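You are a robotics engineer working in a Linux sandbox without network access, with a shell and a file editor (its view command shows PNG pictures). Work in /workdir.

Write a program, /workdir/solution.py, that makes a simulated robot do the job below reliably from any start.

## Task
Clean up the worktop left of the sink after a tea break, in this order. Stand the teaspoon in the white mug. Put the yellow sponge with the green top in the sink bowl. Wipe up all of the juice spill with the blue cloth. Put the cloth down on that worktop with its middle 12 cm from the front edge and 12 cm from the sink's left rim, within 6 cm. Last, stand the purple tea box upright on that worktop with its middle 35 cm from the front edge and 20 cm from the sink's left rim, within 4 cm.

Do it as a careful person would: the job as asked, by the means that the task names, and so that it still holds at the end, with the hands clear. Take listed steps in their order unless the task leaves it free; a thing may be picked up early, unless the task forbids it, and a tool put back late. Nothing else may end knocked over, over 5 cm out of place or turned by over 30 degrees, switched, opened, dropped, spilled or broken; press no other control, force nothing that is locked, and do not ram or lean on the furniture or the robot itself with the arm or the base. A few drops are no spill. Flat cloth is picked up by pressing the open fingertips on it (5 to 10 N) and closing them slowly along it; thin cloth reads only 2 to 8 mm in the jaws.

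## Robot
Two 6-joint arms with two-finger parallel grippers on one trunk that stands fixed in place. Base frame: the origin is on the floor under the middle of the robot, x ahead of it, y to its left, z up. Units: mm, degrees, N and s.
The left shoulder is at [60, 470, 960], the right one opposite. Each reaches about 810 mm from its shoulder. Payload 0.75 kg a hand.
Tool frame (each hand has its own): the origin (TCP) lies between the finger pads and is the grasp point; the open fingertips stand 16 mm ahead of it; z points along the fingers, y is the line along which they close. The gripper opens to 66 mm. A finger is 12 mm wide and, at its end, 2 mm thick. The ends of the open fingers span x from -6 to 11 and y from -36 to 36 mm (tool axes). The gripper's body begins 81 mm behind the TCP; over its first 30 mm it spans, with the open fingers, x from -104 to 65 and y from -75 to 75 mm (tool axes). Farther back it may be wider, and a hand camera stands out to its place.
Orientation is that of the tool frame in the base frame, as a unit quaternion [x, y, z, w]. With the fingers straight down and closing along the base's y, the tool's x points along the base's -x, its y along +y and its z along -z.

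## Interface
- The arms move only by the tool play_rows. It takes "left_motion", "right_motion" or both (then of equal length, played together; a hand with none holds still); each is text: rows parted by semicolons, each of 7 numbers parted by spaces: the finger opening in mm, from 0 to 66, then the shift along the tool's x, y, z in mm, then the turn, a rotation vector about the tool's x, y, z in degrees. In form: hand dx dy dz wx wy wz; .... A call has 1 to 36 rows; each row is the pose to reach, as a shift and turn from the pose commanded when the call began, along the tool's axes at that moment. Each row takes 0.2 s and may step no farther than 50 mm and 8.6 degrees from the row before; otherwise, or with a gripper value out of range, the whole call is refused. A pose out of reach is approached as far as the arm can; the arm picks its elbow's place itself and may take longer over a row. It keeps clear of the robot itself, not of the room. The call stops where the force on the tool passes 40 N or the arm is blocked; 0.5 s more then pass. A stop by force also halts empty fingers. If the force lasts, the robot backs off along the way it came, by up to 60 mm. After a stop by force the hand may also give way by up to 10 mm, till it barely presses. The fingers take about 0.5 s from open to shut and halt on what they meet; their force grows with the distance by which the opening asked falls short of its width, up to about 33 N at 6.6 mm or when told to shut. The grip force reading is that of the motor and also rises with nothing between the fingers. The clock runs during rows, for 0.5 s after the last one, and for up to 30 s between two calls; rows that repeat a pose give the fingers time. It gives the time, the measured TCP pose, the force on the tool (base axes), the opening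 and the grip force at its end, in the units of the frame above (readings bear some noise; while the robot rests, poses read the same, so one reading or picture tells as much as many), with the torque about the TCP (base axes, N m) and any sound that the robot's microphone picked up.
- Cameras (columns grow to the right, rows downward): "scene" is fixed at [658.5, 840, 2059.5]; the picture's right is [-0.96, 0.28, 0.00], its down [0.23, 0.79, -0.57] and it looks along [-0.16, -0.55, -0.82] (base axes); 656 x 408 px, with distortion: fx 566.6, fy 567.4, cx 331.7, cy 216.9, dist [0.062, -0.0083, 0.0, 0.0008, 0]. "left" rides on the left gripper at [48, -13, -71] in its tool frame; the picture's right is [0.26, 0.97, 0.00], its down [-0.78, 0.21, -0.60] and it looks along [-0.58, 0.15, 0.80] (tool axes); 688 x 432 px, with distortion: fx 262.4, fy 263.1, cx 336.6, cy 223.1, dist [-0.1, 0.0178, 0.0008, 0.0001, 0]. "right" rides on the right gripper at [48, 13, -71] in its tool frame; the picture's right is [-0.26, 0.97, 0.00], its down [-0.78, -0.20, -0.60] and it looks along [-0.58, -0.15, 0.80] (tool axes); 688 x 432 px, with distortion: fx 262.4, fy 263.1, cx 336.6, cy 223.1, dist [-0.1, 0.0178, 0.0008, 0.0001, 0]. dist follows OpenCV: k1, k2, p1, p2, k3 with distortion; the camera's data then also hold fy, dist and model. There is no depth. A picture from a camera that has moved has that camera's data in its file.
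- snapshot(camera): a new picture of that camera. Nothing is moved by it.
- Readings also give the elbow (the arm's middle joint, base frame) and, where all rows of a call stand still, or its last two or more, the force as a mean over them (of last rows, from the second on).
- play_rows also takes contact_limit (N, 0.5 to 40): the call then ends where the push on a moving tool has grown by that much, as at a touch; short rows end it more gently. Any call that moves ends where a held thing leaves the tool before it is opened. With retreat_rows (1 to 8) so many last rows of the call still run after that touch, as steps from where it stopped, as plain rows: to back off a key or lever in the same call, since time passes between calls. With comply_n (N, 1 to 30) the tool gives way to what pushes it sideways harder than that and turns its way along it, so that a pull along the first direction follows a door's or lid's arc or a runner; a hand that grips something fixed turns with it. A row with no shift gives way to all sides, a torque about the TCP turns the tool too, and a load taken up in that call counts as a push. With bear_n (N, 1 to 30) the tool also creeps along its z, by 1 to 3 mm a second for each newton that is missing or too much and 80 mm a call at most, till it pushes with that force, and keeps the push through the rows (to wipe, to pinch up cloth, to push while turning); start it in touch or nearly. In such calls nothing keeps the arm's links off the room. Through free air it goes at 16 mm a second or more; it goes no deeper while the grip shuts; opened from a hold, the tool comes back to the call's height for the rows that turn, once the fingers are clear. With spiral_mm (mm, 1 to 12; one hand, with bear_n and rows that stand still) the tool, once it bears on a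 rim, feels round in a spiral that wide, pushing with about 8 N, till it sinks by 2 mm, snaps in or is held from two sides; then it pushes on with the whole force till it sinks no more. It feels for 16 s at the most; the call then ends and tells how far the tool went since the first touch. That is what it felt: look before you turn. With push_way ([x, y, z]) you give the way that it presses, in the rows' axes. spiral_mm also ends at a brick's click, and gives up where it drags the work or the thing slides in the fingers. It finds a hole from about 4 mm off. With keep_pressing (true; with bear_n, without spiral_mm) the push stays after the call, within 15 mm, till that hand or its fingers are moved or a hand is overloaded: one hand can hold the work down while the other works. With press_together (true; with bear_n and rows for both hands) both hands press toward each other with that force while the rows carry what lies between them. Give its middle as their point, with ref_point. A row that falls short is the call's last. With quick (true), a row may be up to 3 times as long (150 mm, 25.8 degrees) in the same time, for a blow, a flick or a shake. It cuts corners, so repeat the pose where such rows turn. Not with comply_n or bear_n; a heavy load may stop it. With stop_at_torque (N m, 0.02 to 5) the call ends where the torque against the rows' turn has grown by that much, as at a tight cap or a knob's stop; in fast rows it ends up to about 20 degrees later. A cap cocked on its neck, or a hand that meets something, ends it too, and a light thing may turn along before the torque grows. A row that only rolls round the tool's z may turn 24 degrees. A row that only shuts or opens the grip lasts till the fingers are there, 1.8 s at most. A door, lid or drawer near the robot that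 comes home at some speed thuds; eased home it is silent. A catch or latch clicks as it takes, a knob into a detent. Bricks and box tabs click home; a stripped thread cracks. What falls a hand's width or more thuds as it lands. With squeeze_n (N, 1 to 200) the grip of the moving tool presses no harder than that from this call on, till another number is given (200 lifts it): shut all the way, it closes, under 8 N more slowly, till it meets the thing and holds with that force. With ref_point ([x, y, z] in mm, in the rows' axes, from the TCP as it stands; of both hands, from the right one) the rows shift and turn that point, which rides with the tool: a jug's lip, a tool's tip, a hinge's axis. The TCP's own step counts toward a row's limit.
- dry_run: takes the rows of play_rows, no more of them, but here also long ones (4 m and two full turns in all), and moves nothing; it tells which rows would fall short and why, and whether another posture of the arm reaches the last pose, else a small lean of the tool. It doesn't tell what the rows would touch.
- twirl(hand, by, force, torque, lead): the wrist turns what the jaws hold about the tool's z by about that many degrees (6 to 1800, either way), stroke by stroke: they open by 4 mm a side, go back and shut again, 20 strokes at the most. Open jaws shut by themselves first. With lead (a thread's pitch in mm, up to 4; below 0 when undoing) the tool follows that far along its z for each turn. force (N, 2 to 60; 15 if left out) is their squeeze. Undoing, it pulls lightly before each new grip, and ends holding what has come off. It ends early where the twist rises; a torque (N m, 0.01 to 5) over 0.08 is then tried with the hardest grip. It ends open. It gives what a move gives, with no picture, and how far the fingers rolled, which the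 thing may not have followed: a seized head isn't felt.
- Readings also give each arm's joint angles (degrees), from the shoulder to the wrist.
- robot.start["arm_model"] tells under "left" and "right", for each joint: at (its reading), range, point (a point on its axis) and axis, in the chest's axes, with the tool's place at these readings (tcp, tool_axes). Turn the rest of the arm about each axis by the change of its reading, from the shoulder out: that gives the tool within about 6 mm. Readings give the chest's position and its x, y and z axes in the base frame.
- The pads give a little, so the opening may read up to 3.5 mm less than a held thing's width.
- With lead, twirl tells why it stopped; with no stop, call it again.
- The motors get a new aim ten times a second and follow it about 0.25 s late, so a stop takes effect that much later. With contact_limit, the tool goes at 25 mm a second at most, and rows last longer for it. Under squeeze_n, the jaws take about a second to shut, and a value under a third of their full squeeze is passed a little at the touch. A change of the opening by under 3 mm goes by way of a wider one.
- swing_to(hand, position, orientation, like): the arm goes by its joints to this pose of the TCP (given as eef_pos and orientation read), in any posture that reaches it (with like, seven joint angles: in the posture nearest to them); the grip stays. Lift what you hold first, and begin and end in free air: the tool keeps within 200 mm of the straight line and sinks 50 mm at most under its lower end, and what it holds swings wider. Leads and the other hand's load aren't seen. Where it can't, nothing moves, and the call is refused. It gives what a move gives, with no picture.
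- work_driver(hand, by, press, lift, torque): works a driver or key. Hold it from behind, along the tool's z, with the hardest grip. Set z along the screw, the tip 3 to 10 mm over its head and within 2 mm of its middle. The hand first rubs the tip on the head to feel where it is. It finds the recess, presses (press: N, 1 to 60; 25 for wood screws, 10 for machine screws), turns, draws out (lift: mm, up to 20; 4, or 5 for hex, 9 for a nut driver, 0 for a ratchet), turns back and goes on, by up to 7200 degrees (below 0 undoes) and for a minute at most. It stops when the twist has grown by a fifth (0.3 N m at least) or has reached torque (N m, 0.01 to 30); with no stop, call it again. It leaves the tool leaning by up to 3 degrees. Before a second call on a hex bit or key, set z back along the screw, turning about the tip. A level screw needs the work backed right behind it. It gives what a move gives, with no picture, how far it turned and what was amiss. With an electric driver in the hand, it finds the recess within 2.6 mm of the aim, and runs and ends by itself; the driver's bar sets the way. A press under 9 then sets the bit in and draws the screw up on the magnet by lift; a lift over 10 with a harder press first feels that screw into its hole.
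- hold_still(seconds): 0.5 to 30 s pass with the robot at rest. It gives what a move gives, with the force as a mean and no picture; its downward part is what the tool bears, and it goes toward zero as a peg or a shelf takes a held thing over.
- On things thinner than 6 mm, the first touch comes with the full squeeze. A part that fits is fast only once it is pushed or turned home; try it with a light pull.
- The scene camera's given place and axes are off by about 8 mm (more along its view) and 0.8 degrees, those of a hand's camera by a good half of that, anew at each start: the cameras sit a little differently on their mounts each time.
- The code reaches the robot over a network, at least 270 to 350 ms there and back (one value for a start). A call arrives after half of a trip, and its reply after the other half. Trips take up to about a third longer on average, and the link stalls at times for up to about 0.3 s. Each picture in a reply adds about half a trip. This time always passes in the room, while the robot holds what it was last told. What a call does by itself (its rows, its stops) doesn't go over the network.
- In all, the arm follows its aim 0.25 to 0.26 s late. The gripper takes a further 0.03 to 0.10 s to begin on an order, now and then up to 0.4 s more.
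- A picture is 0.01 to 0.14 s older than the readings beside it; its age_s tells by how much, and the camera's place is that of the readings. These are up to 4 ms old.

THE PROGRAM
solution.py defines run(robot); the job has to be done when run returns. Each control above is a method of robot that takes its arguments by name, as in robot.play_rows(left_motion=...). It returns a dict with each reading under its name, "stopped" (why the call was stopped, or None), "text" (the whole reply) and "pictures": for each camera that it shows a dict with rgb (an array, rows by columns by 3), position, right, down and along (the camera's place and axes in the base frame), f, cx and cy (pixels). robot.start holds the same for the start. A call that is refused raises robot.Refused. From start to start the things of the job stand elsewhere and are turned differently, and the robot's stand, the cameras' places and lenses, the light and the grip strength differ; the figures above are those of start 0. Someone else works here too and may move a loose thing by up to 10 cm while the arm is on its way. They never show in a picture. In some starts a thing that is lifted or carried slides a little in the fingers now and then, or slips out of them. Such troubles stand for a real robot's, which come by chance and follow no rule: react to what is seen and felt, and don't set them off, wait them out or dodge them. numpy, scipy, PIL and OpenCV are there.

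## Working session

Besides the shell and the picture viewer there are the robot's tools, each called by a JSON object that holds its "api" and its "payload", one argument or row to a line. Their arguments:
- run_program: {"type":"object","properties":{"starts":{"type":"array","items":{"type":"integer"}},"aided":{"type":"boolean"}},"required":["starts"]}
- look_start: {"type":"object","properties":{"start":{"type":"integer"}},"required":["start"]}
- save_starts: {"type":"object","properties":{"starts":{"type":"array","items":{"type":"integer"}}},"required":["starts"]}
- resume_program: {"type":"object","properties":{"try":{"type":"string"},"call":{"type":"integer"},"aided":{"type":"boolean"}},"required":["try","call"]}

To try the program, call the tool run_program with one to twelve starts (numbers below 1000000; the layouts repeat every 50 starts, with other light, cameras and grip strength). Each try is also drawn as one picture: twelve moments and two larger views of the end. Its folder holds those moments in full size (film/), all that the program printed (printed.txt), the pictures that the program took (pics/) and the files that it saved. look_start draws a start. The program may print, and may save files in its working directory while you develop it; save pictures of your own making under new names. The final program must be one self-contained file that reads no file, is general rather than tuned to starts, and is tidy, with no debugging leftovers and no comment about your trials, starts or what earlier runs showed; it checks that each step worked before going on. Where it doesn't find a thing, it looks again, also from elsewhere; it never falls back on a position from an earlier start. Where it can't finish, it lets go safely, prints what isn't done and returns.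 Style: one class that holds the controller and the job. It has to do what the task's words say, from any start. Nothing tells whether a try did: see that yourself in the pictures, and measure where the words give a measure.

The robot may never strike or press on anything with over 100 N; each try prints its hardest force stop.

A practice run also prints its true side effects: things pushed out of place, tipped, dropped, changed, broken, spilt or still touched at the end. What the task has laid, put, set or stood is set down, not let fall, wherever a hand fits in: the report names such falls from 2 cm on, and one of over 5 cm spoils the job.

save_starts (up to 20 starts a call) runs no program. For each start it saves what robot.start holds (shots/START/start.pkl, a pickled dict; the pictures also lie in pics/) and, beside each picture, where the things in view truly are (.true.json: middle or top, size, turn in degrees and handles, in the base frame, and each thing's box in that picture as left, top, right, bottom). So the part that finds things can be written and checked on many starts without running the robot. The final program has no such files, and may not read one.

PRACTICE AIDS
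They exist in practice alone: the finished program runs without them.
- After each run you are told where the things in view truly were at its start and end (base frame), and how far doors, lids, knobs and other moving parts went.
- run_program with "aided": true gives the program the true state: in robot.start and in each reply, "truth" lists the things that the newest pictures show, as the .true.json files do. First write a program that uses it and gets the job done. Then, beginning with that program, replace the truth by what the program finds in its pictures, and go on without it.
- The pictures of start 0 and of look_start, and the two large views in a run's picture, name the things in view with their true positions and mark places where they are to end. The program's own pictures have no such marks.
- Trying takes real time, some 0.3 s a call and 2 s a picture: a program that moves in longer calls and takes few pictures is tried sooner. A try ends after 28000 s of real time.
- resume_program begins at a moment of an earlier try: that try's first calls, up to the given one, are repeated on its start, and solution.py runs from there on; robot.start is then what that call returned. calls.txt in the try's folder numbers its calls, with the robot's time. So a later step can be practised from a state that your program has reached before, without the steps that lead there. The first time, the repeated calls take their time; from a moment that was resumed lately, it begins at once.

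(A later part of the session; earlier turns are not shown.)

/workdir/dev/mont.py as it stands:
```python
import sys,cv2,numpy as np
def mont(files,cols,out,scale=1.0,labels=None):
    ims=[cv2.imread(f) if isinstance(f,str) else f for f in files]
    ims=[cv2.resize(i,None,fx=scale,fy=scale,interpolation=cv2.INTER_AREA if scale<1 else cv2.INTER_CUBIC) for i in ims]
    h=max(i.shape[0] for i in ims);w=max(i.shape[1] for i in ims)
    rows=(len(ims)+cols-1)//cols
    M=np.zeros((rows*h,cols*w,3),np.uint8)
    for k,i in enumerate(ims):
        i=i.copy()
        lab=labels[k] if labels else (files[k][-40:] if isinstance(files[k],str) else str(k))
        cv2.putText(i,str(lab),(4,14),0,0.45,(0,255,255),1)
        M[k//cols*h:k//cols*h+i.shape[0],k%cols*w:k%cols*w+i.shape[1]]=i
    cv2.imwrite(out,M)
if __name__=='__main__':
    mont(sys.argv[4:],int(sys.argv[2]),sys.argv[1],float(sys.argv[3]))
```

View /workdir/v/a.jpg

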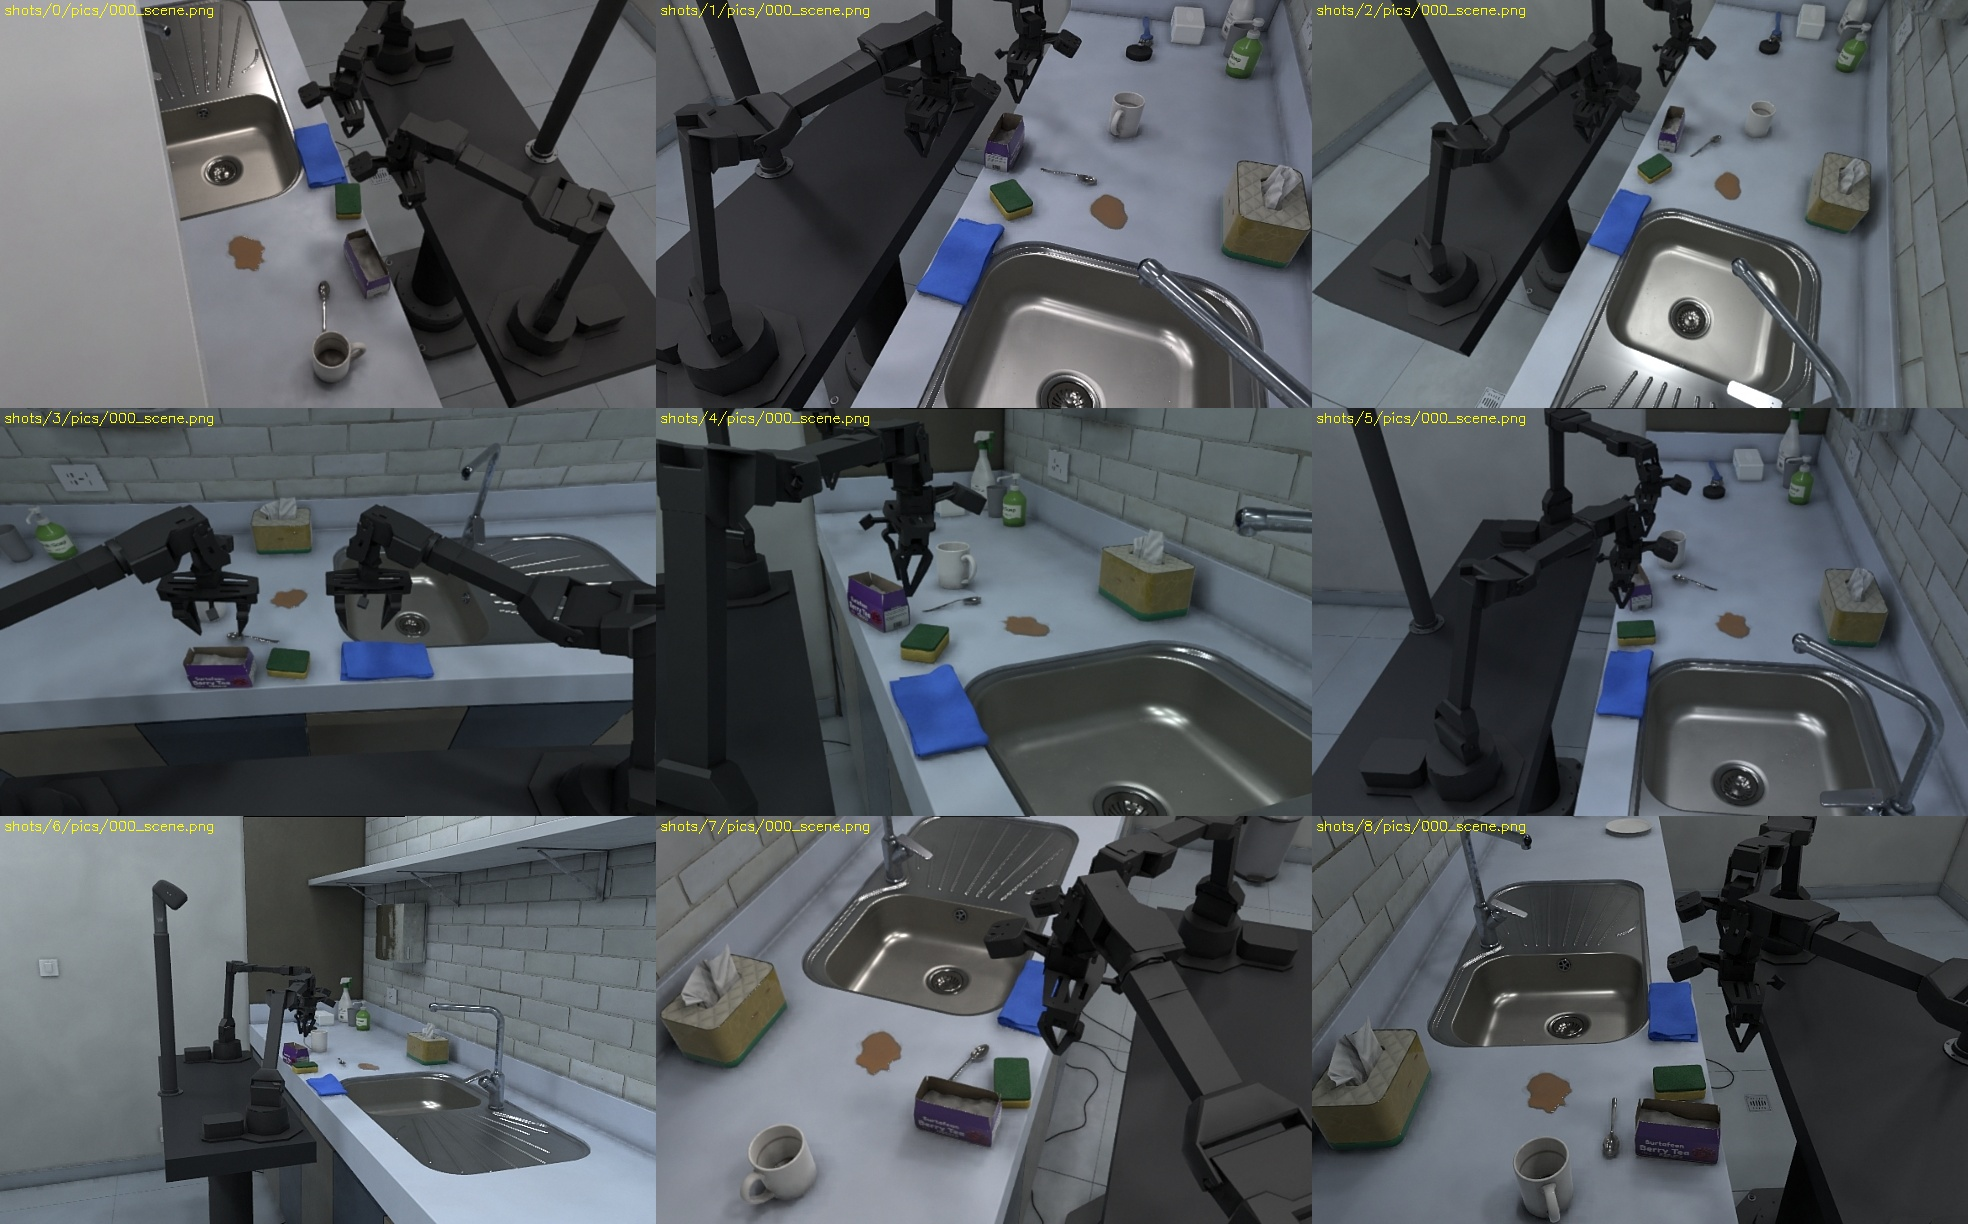

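View /workdir/v/b.jpg

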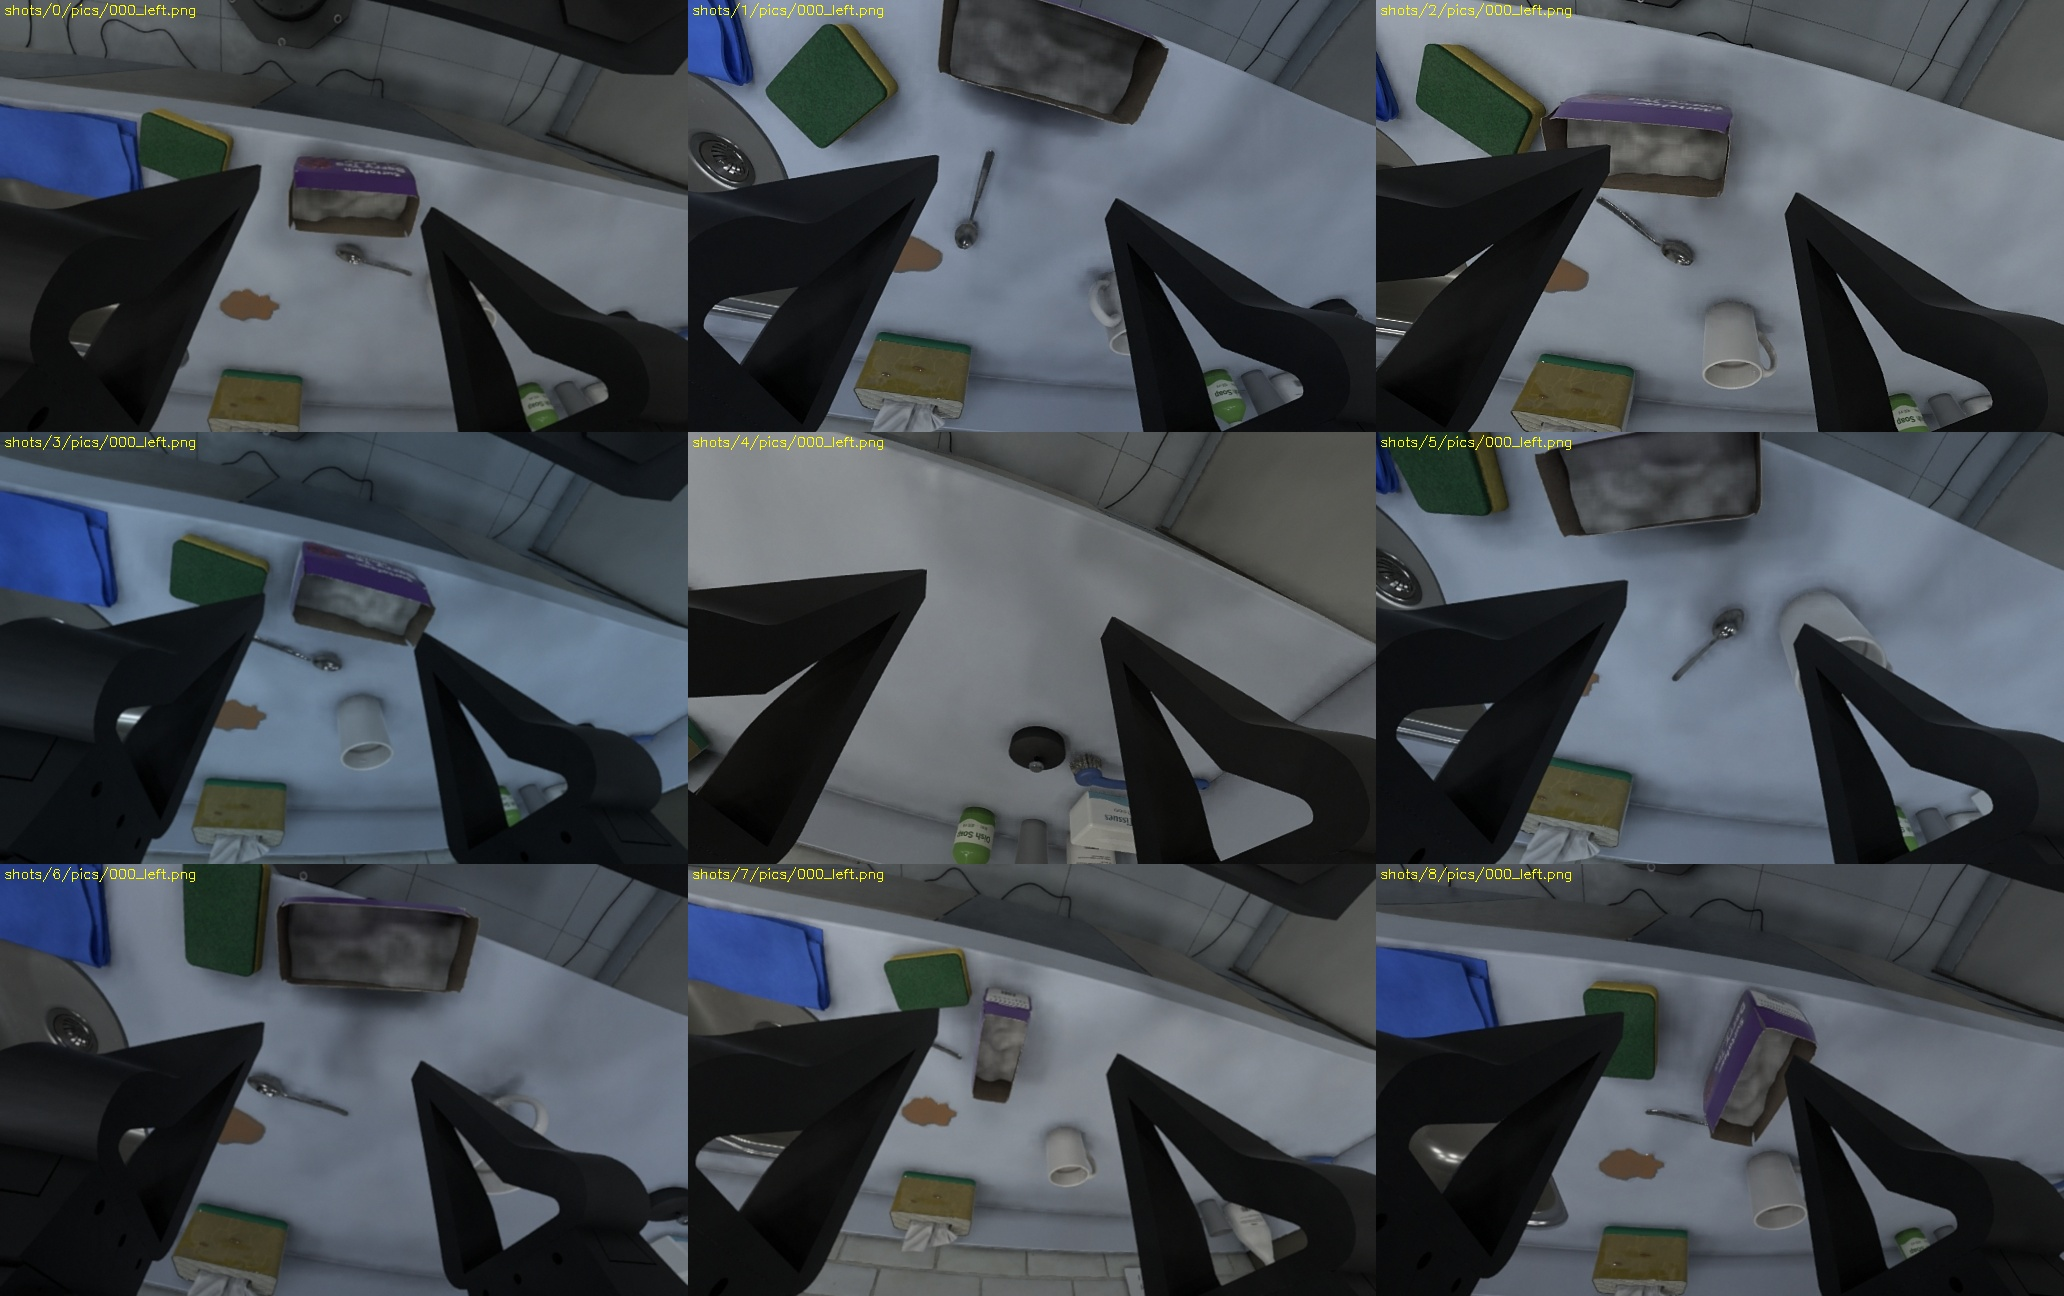

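```bash
cd /workdir; python3 dev/mont.py v/a.jpg 3 1 $(for i in 9 10 11 12 13 14 15 17 19; do echo shots/$i/pics/000_scene.png; done)
python3 - <<'E'
import cv2,json,numpy as np
import sys; sys.path.insert(0,'dev')
from mont import mont
def crop(s,c,name,pad=20):
    im=cv2.imread(f'shots/{s}/pics/000_{c}.png')
    for t in json.load(open(f'shots/{s}/pics/000_{c}.true.json'))['things']:
        if t['name']==name:
            l,tp,r,b=t['box']; cx,cy=(l+r)//2,(tp+b)//2; h=max(r-l,b-tp)//2+pad
            p=cv2.getRectSubPix(im,(2*h,2*h),(cx,cy)); p=cv2.resize(p,(480,480),interpolation=cv2.INTER_CUBIC)
            return np.clip(p*1.5,0,255).astype(np.uint8)
mont([crop(1,'left','tea box'),crop(6,'left','tea box'),crop(2,'left','tea box'),crop(8,'left','tea box'),crop(8,'scene','tea box'),crop(12,'left','tea box'),crop(13,'left','tea box'),crop(19,'left','tea box')],4,'v/b.jpg')
print(open('shots/1/pics/000_scene.true.json').read())
E
```

```text
{"time_s": 0.0, "things": [{"name": "teaspoon", "centre": [491.0, 179.0, 857.0], "size": [140.0, 29.0, 14.0], "yaw": -6.0, "tilt": 0, "foot_top_z": [850.0, 864.0], "handles": [[472.0, 181.0, 857.0]], "box": [385, 168, 441, 183]}, {"name": "mug white", "top": [588.0, 416.0, 857.0], "size": [51.0, 51.0], "yaw": -108.0}, {"name": "sponge", "centre": [389.0, 38.0, 866.0], "corners": [[442.0, 26.0, 853.0], [380.0, 91.0, 867.0], [336.0, 50.0, 853.0], [398.0, -15.0, 853.0]], "top_z": 882.0, "box": [333, 179, 377, 221]}, {"name": "sink bowl", "top": [626.0, -267.0, 712.0], "size": [270.0, 320.0], "yaw": -90.0}, {"name": "blue cloth", "centre": [344.0, -153.0, 856.0], "corners": [[402.0, -53.0, 863.0], [295.0, -40.0, 851.0], [289.0, -254.0, 859.0], [390.0, -257.0, 853.0]], "top_z": 873.0, "own_corners": [[295.0, -40.0, 851.0], [297.0, -58.0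, 860.0], [311.0, -43.0, 857.0], [309.0, -48.0, 855.0]], "lies_open": 0.27, "box": [259, 218, 349, 306]}, {"name": "left worktop", "top": [638.0, 580.0, 850.0], "size": [1220.0, 690.0], "yaw": -90.0}, {"name": "tea box", "centre": [321.0, 216.0, 889.0], "size": [140.0, 66.0, 78.0], "yaw": 89.0, "tilt": 0, "foot_top_z": [850.0, 928.0], "box": [328, 113, 369, 172]}, {"name": "mug", "centre": [583.0, 399.0, 897.0], "size": [116.0, 78.0, 95.0], "yaw": -108.0, "tilt": 0, "foot_top_z": [850.0, 945.0], "handles": [[566.0, 348.0, 905.0]], "box": [451, 91, 489, 138]}]}
```

View /workdir/v/a.jpg

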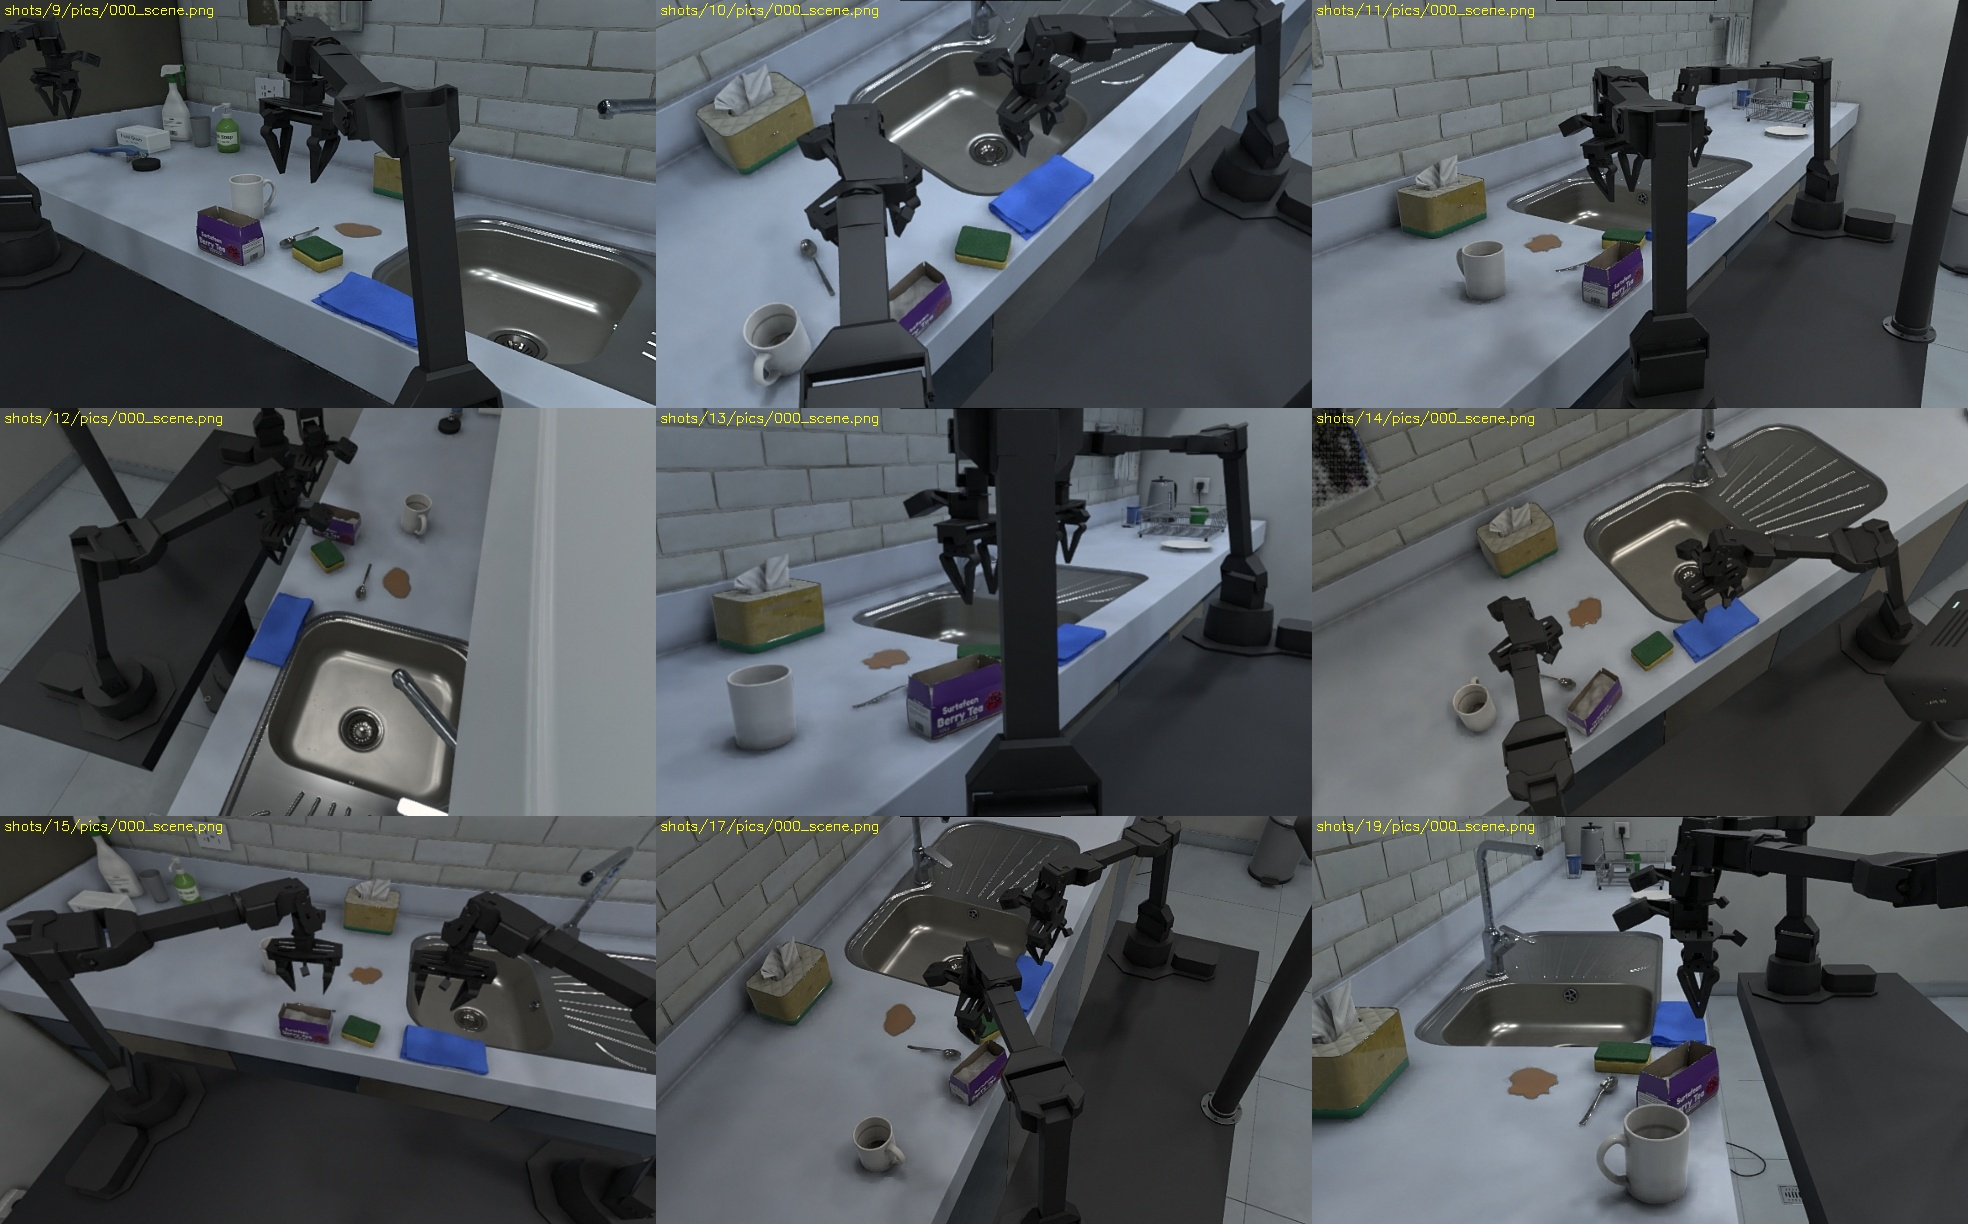

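View /workdir/v/b.jpg

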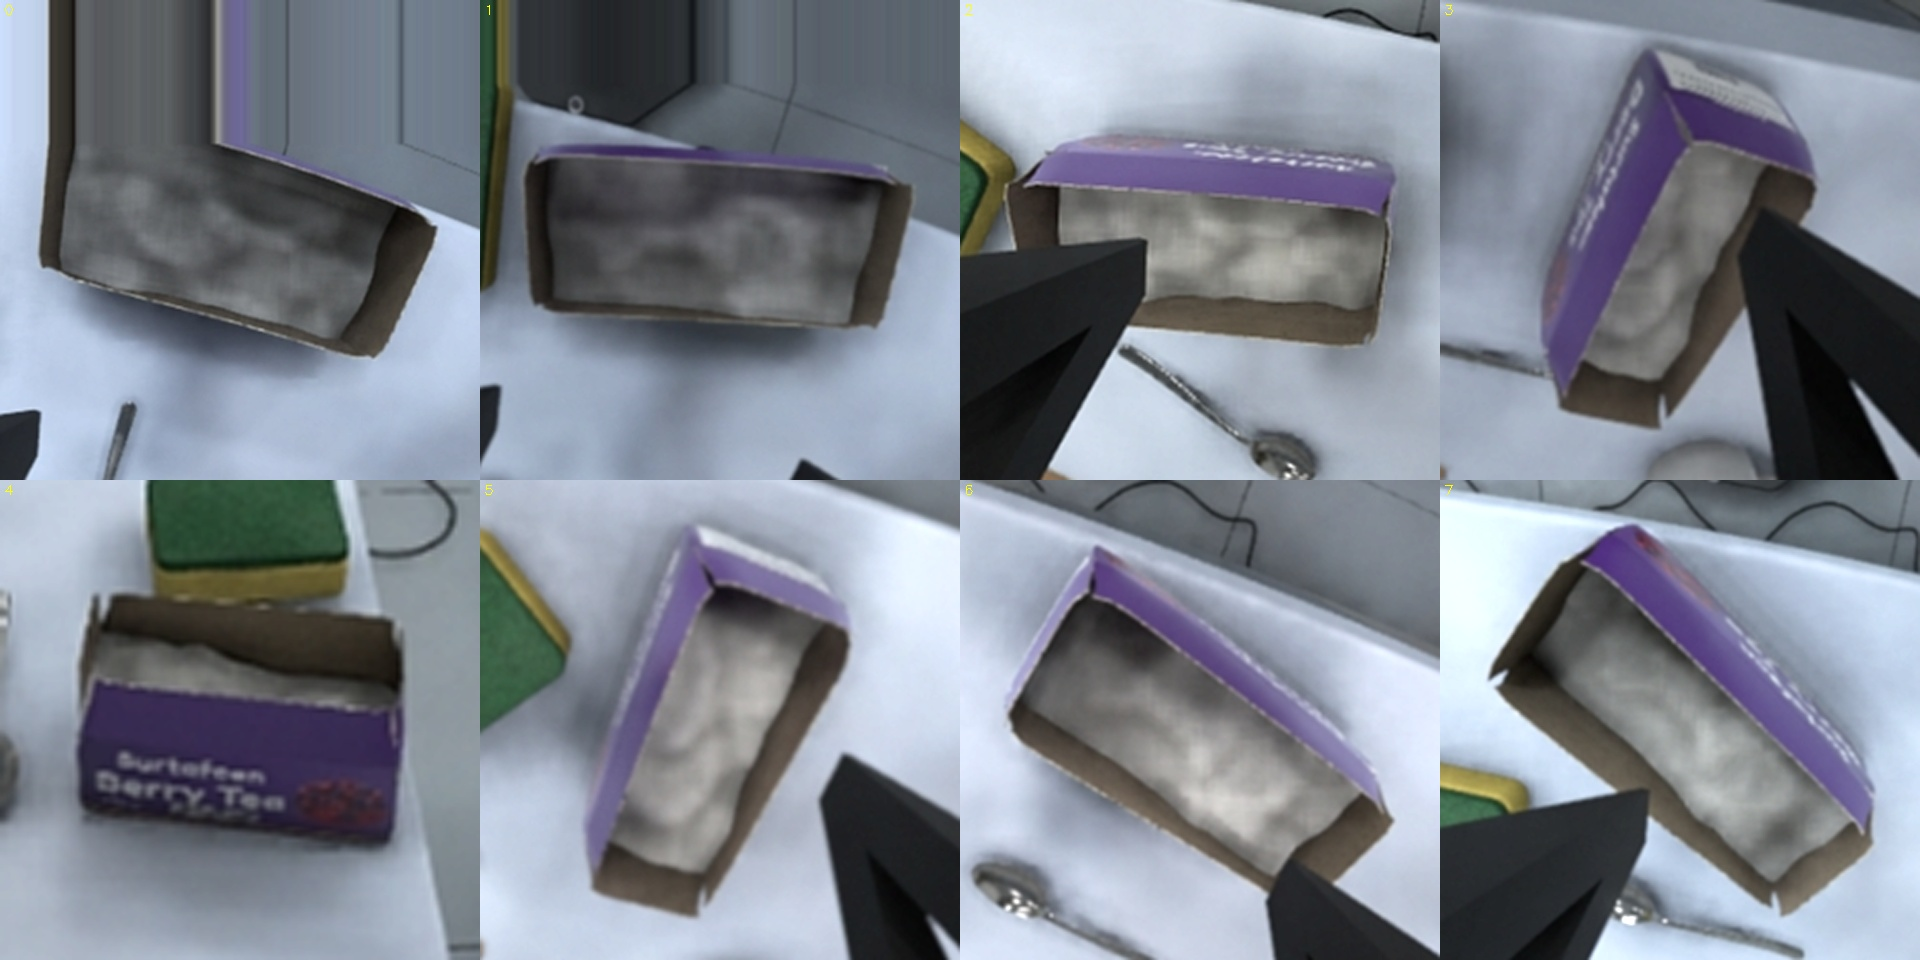

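{"api": "look_start", "payload": {
  "start": 12
}}

```text
time_s: 0.0
left_eef_pos: [326.9, 136.4, 1042.1]
left_orientation: [0.001, 1.0, 0.005, -0.004]
left_ft_force: [0.6, -0.4, 0.3]
left_torque: [0.01, 0.05, -0.01]
left_gripper_width: 66.1
left_grip_force: 0.0
left_joint angles: [51.3, 13.9, 0.0, 75.1, 0.0, 91.8, 51.2]
left_elbow: [144.2, 369.3, 1234.7]
right_eef_pos: [337.9, -105.9, 1042.4]
right_orientation: [0.0, 1.0, -0.005, -0.004]
right_ft_force: [0.3, -0.2, -0.3]
right_torque: [0.0, 0.01, -0.01]
right_gripper_width: 66.0
right_grip_force: 0.2
right_joint angles: [52.6, 20.6, 0.0, 65.2, 0.0, 95.0, 52.6]
right_elbow: [158.4, -343.5, 1220.6]
chest position: [0.1, -0.1, 959.9]
chest axes: [[1.0, -0.0002, 0.0], [0.0002, 1.0, 0.0], [0.0, 0.0, 1.0]]
pictures: runs/002_start12/pics/000_scene.png, runs/002_start12/pics/000_right.png, runs/002_start12/pics/000_left.png
```

```bash
cd /workdir; python3 dev/mont.py v/a.jpg 3 1 runs/002_start12/pics/000_{scene,left,right}.png; ls -R runs
```

```text
runs:
002_start12

runs/002_start12:
pics

runs/002_start12/pics:
000_left.json
000_left.png
000_right.json
000_right.png
000_scene.json
000_scene.png
```

View /workdir/v/a.jpg

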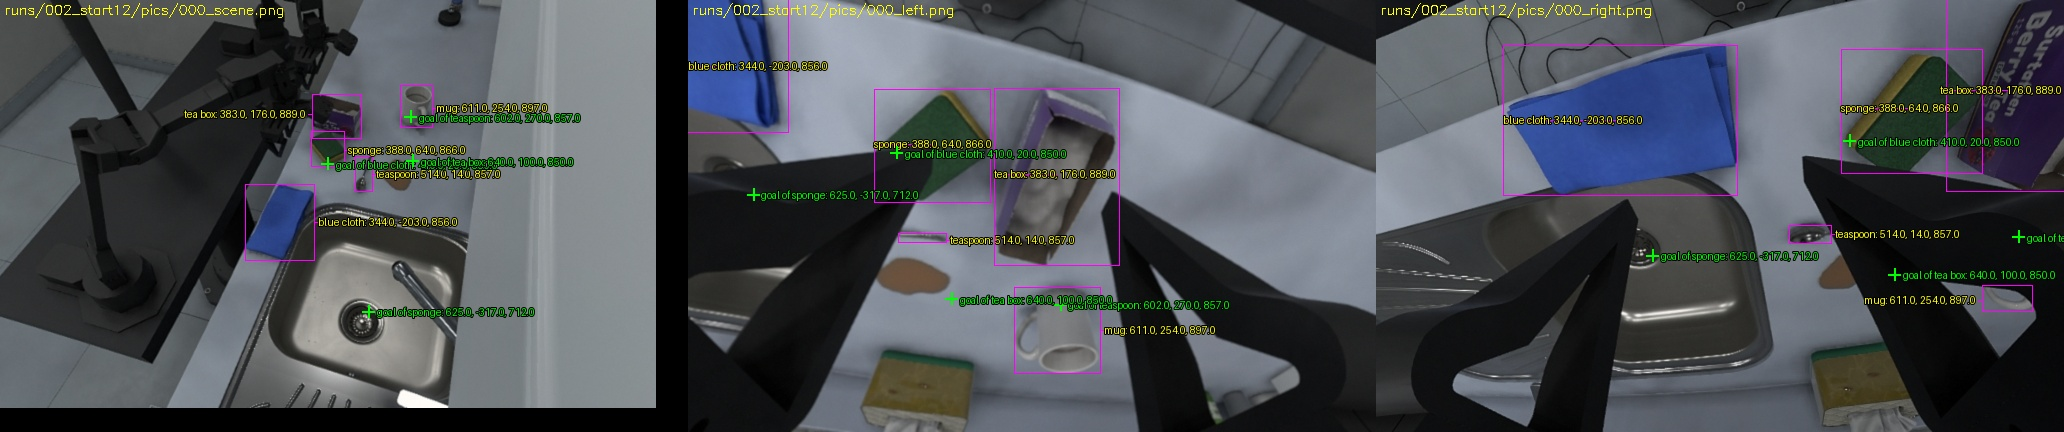

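```bash
cd /workdir; cat > dev/tp.py <<'E'
import numpy as np, cv2, json, pickle
from scipy.spatial.transform import Rotation as Rot
from scipy.optimize import least_squares
def camR(p): 
    R=np.array([p['right'],p['down'],p['along']]).T
    u,s,vt=np.linalg.svd(R); return u@vt
def proj(p,P,R=None,c=None):
    R=camR(p) if R is None else R; c=np.array(p['position']) if c is None else c
    q=(np.asarray(P,float)-c)@R
    x,y=q[...,0]/q[...,2],q[...,1]/q[...,2]
    k1,k2,p1,p2,k3=p['dist']; r2=x*x+y*y; d=1+k1*r2+k2*r2*r2+k3*r2**3
    xd=x*d+2*p1*x*y+p2*(r2+2*x*x); yd=y*d+p1*(r2+2*y*y)+2*p2*x*y
    return np.stack([p['f']*xd+p['cx'],p['fy']*yd+p['cy']],-1)
def corners(t):
    s=np.array(t['size'])/2
    C=np.array([[a,b,c] for a in(-1,1) for b in(-1,1) for c in(-1,1)])*s
    return Rot.from_euler('z',t['yaw'],degrees=True).apply(C)+t['centre']
def fit(p,things,w=0.1):
    T=[t for t in things if 'box' in t and 'centre' in t and 'size' in t]
    R0=camR(p);c0=np.array(p['position'])
    def res(x):
        R=Rot.from_rotvec(np.radians(x[:3])).as_matrix()@R0;c=c0+x[3:]
        r=[]
        for t in T:
            u=proj(p,corners(t),R,c); r+=list(np.r_[u.min(0),u.max(0)]-t['box'])
        return np.r_[r,x[3:]*w]
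    s=least_squares(res,np.zeros(6),loss='soft_l1')
    return s.x,s.fun[:-3],len(T)
if __name__=='__main__':
  np.set_printoptions(precision=1,suppress=True,linewidth=200)
  for c in('left','scene'):
    for s in range(20):
        d=pickle.load(open(f'shots/{s}/start.pkl','rb'))
        th=json.load(open(f'shots/{s}/pics/000_{c}.true.json'))['things']
        p=d['pictures'][c]
        x,r,n=fit(p,th)
        print(s,c,n,x,np.abs(r).max().round(1),p['f'],p['cx'],p['cy'],p['dist'][:2].round(3).tolist(),p['rgb'].shape)
E
python3 dev/tp.py
```

```text
0 left 3 [  2.7   2.   -5.5 -19.1  -3.9   9.5] 38.8 262.4 336.6 223.1 [-0.1, 0.018] (432, 688, 3)
1 left 3 [ -2.3  -4.7  -0.9 -25.7   5.5  -4.7] 41.7 262.4 336.6 223.1 [-0.1, 0.018] (432, 688, 3)
2 left 3 [ 1.4  4.2 -3.7  7.6  4.1 10.4] 14.6 262.4 336.6 223.1 [-0.1, 0.018] (432, 688, 3)
3 left 3 [  4.4  -2.1  -1.3 -15.5  -6.6  18. ] 10.4 262.4 336.6 223.1 [-0.1, 0.018] (432, 688, 3)
4 left 2 [ -3.9  -6.4  -3.6 -81.3  27.6  -1.1] 9.6 262.4 336.6 223.1 [-0.1, 0.018] (432, 688, 3)
5 left 3 [  2.1  -3.6   1.9 -15.  -16.    6.1] 22.5 262.4 336.6 223.1 [-0.1, 0.018] (432, 688, 3)
6 left 3 [ -5.6  -3.3   1.5 -34.9   0.8  18.4] 30.4 262.4 336.6 223.1 [-0.1, 0.018] (432, 688, 3)
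7 left 2 [ 0.9 -4.4 -5.4 -6.  10.1  6.3] 51.8 262.4 336.6 223.1 [-0.1, 0.018] (432, 688, 3)
8 left 3 [ 1.4  0.8 -3.2 -8.4 -1.1 26.1] 35.8 262.4 336.6 223.1 [-0.1, 0.018] (432, 688, 3)
9 left 2 [ 7.2  0.5 -2.4 -4.9 -2.8  3.5] 15.9 262.4 336.6 223.1 [-0.1, 0.018] (432, 688, 3)
10 left 3 [  6.4  -1.3  -2.7   2.3 -10.3   9.5] 24.3 262.4 336.6 223.1 [-0.1, 0.018] (432, 688, 3)
11 left 3 [ -4.    2.   -6.5 -10.1  29.   14.2] 20.0 262.4 336.6 223.1 [-0.1, 0.018] (432, 688, 3)
12 left 3 [-13.4  -3.6  -4.7 -20.8  58.3   7. ] 37.0 262.4 336.6 223.1 [-0.1, 0.018] (432, 688, 3)
13 left 3 [-1.6  2.5  3.6  1.6 -2.3 29.5] 19.8 262.4 336.6 223.1 [-0.1, 0.018] (432, 688, 3)
14 left 3 [ -1.   -1.2   4.  -11.4   6.5  31.1] 80.9 262.4 336.6 223.1 [-0.1, 0.018] (432, 688, 3)
15 left 3 [-2.8  2.3  0.3  5.  -6.6 15. ] 10.6 262.4 336.6 223.1 [-0.1, 0.018] (432, 688, 3)
16 left 2 [  -2.6   -9.5    0.4 -100.4    4.3   -4.2] 73.7 262.4 336.6 223.1 [-0.1, 0.018] (432, 688, 3)
17 left 3 [ 1.3  1.2  3.8  2.7 -8.  19.8] 50.8 262.4 336.6 223.1 [-0.1, 0.018] (432, 688, 3)
18 left 1 [  8.5  -1.1  -6.7 -10.2   1.5   4.7] 10.0 262.4 336.6 223.1 [-0.1, 0.018] (432, 688, 3)
19 left 3 [ 2.6 -0.5 -4.8 -3.   0.9  4.6] 26.7 262.4 336.6 223.1 [-0.1, 0.018] (432, 688, 3)
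0 scene 3 [ 1.6  0.   0.3 -1.1  1.7 55.7] 7.7 566.6 331.7 216.9 [0.062, -0.008] (408, 656, 3)
1 scene 3 [  0.5   2.1  -1.9   1.9 -33.3   3.1] 13.1 495.5 331.7 216.9 [0.062, -0.008] (408, 656, 3)
2 scene 3 [  2.1   1.2  -2.6  -1.2 -80.2   2.7] 9.6 361.6 331.7 216.9 [0.062, -0.008] (408, 656, 3)
3 scene 3 [  0.1  -1.4   0.8 -25.8  -4.6  14.4] 28.8 338.1 331.7 216.9 [0.062, -0.008] (408, 656, 3)
4 scene 3 [ -0.5  -2.2   1.1   0.1 -19.4   2.7] 9.1 566.6 331.7 216.9 [0.062, -0.008] (408, 656, 3)
5 scene 3 [  1.1   2.1  -1.4   2.4 -59.    1.8] 3.8 566.6 331.7 216.9 [0.062, -0.008] (408, 656, 3)
6 scene 3 [ 0.1 -1.6 -0.1  0.1 -0.2 -0.1] 2.5 566.6 331.7 216.9 [0.062, -0.008] (408, 656, 3)
7 scene 2 [-0.1 -1.1 -2.5 -2.  29.5 15.8] 16.9 543.1 331.7 216.9 [0.062, -0.008] (408, 656, 3)
8 scene 3 [-2.2  0.9  1.  -3.6 34.  10.5] 17.7 505.1 331.7 216.9 [0.062, -0.008] (408, 656, 3)
9 scene 4 [ -0.8  -2.8   0.4 -28.8 -14.   -5.4] 8.6 543.8 331.7 216.9 [0.062, -0.008] (408, 656, 3)
10 scene 3 [ 2.   1.8 -1.9 -5.6 10.2 93.8] 24.3 566.6 331.7 216.9 [0.062, -0.008] (408, 656, 3)
11 scene 3 [-2.5  2.6 -0.9 -7.6 75.5  2.5] 29.3 566.6 331.7 216.9 [0.062, -0.008] (408, 656, 3)
12 scene 3 [  0.5   0.9  -0.9   2.1 -36.3  14.4] 10.3 393.5 331.7 216.9 [0.062, -0.008] (408, 656, 3)
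13 scene 3 [-1.4 -0.4 -3.2  0.5 69.  -2. ] 24.2 566.6 331.7 216.9 [0.062, -0.008] (408, 656, 3)
14 scene 3 [ 0.6 -0.9 -1.1 -1.1  0.9  2.7] 17.7 566.6 331.7 216.9 [0.062, -0.008] (408, 656, 3)
15 scene 3 [  0.4  -0.1  -2.1 -27.6  -7.5  11.3] 5.4 282.5 331.7 216.9 [0.062, -0.008] (408, 656, 3)
16 scene 2 [ -1.   -0.2   1.  -18.7   4.3   3.8] 14.6 566.6 331.7 216.9 [0.062, -0.008] (408, 656, 3)
17 scene 3 [ 1.8 -0.3 -0.6 -2.9 10.3 58.8] 18.1 566.6 331.7 216.9 [0.062, -0.008] (408, 656, 3)
18 scene 3 [  1.1   0.9  -1.7  -7.9 -14.7   8.1] 11.3 566.6 331.7 216.9 [0.062, -0.008] (408, 656, 3)
19 scene 3 [-1.9 -2.1 -0.9  0.7 72.6 11.8] 9.7 566.6 331.7 216.9 [0.062, -0.008] (408, 656, 3)
```

```bash
cd /workdir; cat > dev/base0.py <<'E'
import numpy as np, pickle, time
from scipy.spatial.transform import Rotation as Rot
np.set_printoptions(precision=1,suppress=True,linewidth=200)
DOWN=np.diag([-1.,1,-1])
def rz(a): return Rot.from_euler('z',a,degrees=True).as_matrix()
def ry(a): return Rot.from_euler('y',a,degrees=True).as_matrix()
def tool(yaw,tilt=0,roll=0): return rz(yaw)@ry(-tilt)@DOWN@rz(roll)
class B:
    def __init__(s,robot):
        s.r=robot; s.s=robot.start; s.log=[('start',robot.start)]
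        s.cmd={h:s.pose(h) for h in('left','right')}; s.open={h:min(66,s.s[h+'_gripper_width']) for h in('left','right')}
    def pose(s,h): return np.array(s.s[h+'_eef_pos']),Rot.from_quat(s.s[h+'_orientation']).as_matrix()
    def go(s,h,p,R=None,op=None,v=40,w=8,hold=0,**k):
        p0,R0=s.cmd[h]; R=R0 if R is None else R; p=np.array(p,float)
        op=s.open[h] if op is None else op
        d=R0.T@(p-p0); a=Rot.from_matrix(R0.T@R).as_rotvec(degrees=True)
        n=int(max(1,np.ceil(np.linalg.norm(d)/v),np.ceil(np.linalg.norm(a)/w)))
        rows=[np.r_[op,d*i/n,a*i/n] for i in list(range(1,n+1))+[n]*hold]
        t=time.time()
        s.s=s.r.play_rows(**{h+'_motion':';'.join(' '.join('%.2f'%x for x in r) for r in rows)},**k)
        s.cmd[h]=(p,R); s.open[h]=op
        q,Q=s.pose(h)
        print(h,'t',s.s['time_s'],'cmd',p,'err',q-p,Rot.from_matrix(Q@R.T).as_rotvec(degrees=True),'F',s.s[h+'_ft_force'],'w',s.s[h+'_gripper_width'],s.s['stopped'],list(s.s.get('pictures',{})),'real %.1f'%(time.time()-t))
        s.log.append(('go',s.s))
        return s.s
    def snap(s,c):
        t=time.time(); r=s.r.snapshot(camera=c); s.log.append(('snap',r)); return r
    def save(s): pickle.dump(s.log,open('log.pkl','wb'))
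E
cat dev/base0.py > solution.py; cat >> solution.py <<'E'
def run(robot):
    b=B(robot)
    r=b.go('right',[330,-300,1150],tool(0)); print(r['text'],r.keys())
    r=b.snap('right'); print(r['text'],r.keys())
    for p,y,t in [((330,200,1150),0,0),((400,200,1150),0,-20),((450,150,1100),-30,0),((450,300,1100),-90,0),((450,300,1100),-170,0),((450,300,1100),-60,0),((450,200,1100),60,0),((450,200,1100),120,0),((400,250,1050),0,0),((500,200,1050),-30,30),((330,200,1150),0,0)]:
        b.go('left',p,tool(y,t)); b.snap('left')
    for op in(40,20,0):
        b.go('left',(330,200,1150),op=op); b.snap('left')
    b.save()
E
```

```text
(no output)
```

{"api": "run_program", "payload": {
  "starts": [1],
  "aided": true
}}

```text
start 1: the program ran to its end; ended at 41 s after 30 calls; force stops 0; side effects: none; picture: runs/003_start1/film.png
truly, at the start (base frame, mm): teaspoon middle [491.0, 179.0, 857.0], turned -6.0 degrees; mug white top [588.0, 416.0, 857.0], turned -108.0 degrees; sponge middle [389.0, 38.0, 866.0]; sink bowl top [626.0, -267.0, 712.0], turned -90.0 degrees; blue cloth middle [344.0, -153.0, 856.0], its own corners [[295.0, -40.0, 851.0], [297.0, -58.0, 860.0], [311.0, -43.0, 857.0], [309.0, -48.0, 855.0]], 27% lying open; left worktop top [638.0, 580.0, 850.0], turned -90.0 degrees; tea box middle [321.0, 216.0, 889.0], turned 89.0 degrees; mug middle [583.0, 399.0, 897.0], turned -108.0 degrees
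truly, at the end (base frame, mm): teaspoon middle [491.0, 179.0, 857.0], turned -6.0 degrees; mug white top [588.0, 416.0, 857.0], turned -108.0 degrees; sponge middle [389.0, 38.0, 866.0]; sink bowl top [626.0, -267.0, 712.0], turned -90.0 degrees; blue cloth middle [344.0, -153.0, 856.0], its own corners [[295.0, -40.0, 851.0], [297.0, -58.0, 860.0], [311.0, -43.0, 857.0], [309.0, -48.0, 855.0]], 27% lying open; left worktop top [638.0, 580.0, 850.0], turned -90.0 degrees; tea box middle [321.0, 216.0, 889.0], turned 89.0 degrees; mug middle [583.0, 399.0, 897.0], turned -108.0 degrees
pper_width: 66.1
right_grip_force: 0.0
right_joint angles: [32.2, -4.0, 0.0, 78.3, 0.3, 106.5, 32.1]
right_elbow: [90.7, -450.1, 1264.1]
right joints allow a turn about the tool's z of: [140.0, -200.0]
chest position: [0.2, -0.0, 960.0]
chest axes: [[1.0, 0.0, 0.0], [0.0, 1.0, 0.0], [0.0, 0.0, 1.0]] dict_keys(['stopped', 'text', 'time_s', 'left_eef_pos', 'left_orientation', 'left_ft_force', 'left_torque', 'left_gripper_width', 'left_grip_force', 'left_joint angles', 'left_elbow', 'right_eef_pos', 'right_orientation', 'right_ft_force', 'right_torque', 'right_gripper_width', 'right_grip_force', 'right_joint angles', 'right_elbow', "right joints allow a turn about the tool's z of", 'chest position', 'chest axes', 'truth', 'pictures'])
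taken dict_keys(['stopped', 'text', 'taken', 'truth', 'pictures'])
left t 3.8 cmd [ 330.  200. 1150.] err [ 0.5 -0.7 -5. ] [ 0.3  0.3 -0.1] F [-5.4, 6.5, -9.6] w 66.1 None [] real 1.0
left t 5.5 cmd [ 400.  200. 1150.] err [-30.6   0.6   2.4] [-0.1 -9.   0.2] F [-17.8, 13.2, -15.6] w 66.1 None [] real 0.9
left t 7.7 cmd [ 450.  150. 1100.] err [-24.2   1.7  14.7] [-0.3 -8.5  0.6] F [1.6, -3.0, 8.4] w 66.1 None [] real 1.1
left t 10.9 cmd [ 450.  300. 1100.] err [-20.5  -2.   -0.7] [ 0.3 -7.3  0.1] F [11.6, -7.3, 3.5] w 66.1 None [] real 2.0
left t 14.4 cmd [ 450.  300. 1100.] err [-20.6  -1.1  -0.1] [ 0.3 -7.2  0.6] F [11.5, -6.9, 3.7] w 66.1 None [] real 1.8
left t 18.5 cmd [ 450.  300. 1100.] err [-20.6  -0.6   0.4] [ 0.1 -7.4 -0.5] F [12.8, -5.6, 4.6] w 66.1 None [] real 2.1
left t 22.9 cmd [ 450.  200. 1100.] err [-25.    2.6  10.5] [-0.3 -8.4 -0.3] F [-14.5, 12.2, -11.6] w 66.1 None [] real 2.3
left t 25.8 cmd [ 450.  200. 1100.] err [-24.2   0.8  10.2] [-0.3 -8.5 -0.3] F [-0.5, 0.5, 2.6] w 66.1 None [] real 1.5
left t 30.0 cmd [ 400.  250. 1050.] err [-14.   -1.6  -6.4] [ 0.5 -7.3  0.1] F [13.5, -11.4, 4.3] w 66.1 None [] real 2.6
left t 32.5 cmd [ 500.  200. 1050.] err [-18.6   1.4  22.9] [-0.4 -8.6  0.3] F [-0.2, -1.6, 6.1] w 66.1 None [] real 1.5
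left t 35.0 cmd [ 330.  200. 1150.] err [-26.2  -1.4 -20.3] [ 1.4 -8.  -0.3] F [1.6, -0.9, -7.3] w 66.1 None [] real 1.4
left t 36.7 cmd [ 330.  200. 1150.] err [-28.2  -1.7 -19.8] [ 1.3 -7.7 -0.3] F [2.8, -2.4, -5.0] w 40.1 None [] real 0.8
left t 38.4 cmd [ 330.  200. 1150.] err [-28.2  -1.3 -18.5] [ 1.  -7.8  0. ] F [6.2, -8.0, 2.6] w 19.9 None [] real 0.8
left t 40.1 cmd [ 330.  200. 1150.] err [-28.1  -1.1 -18. ] [ 1.  -7.9  0. ] F [4.1, -4.1, -1.8] w 0.0 None [] real 0.8
```

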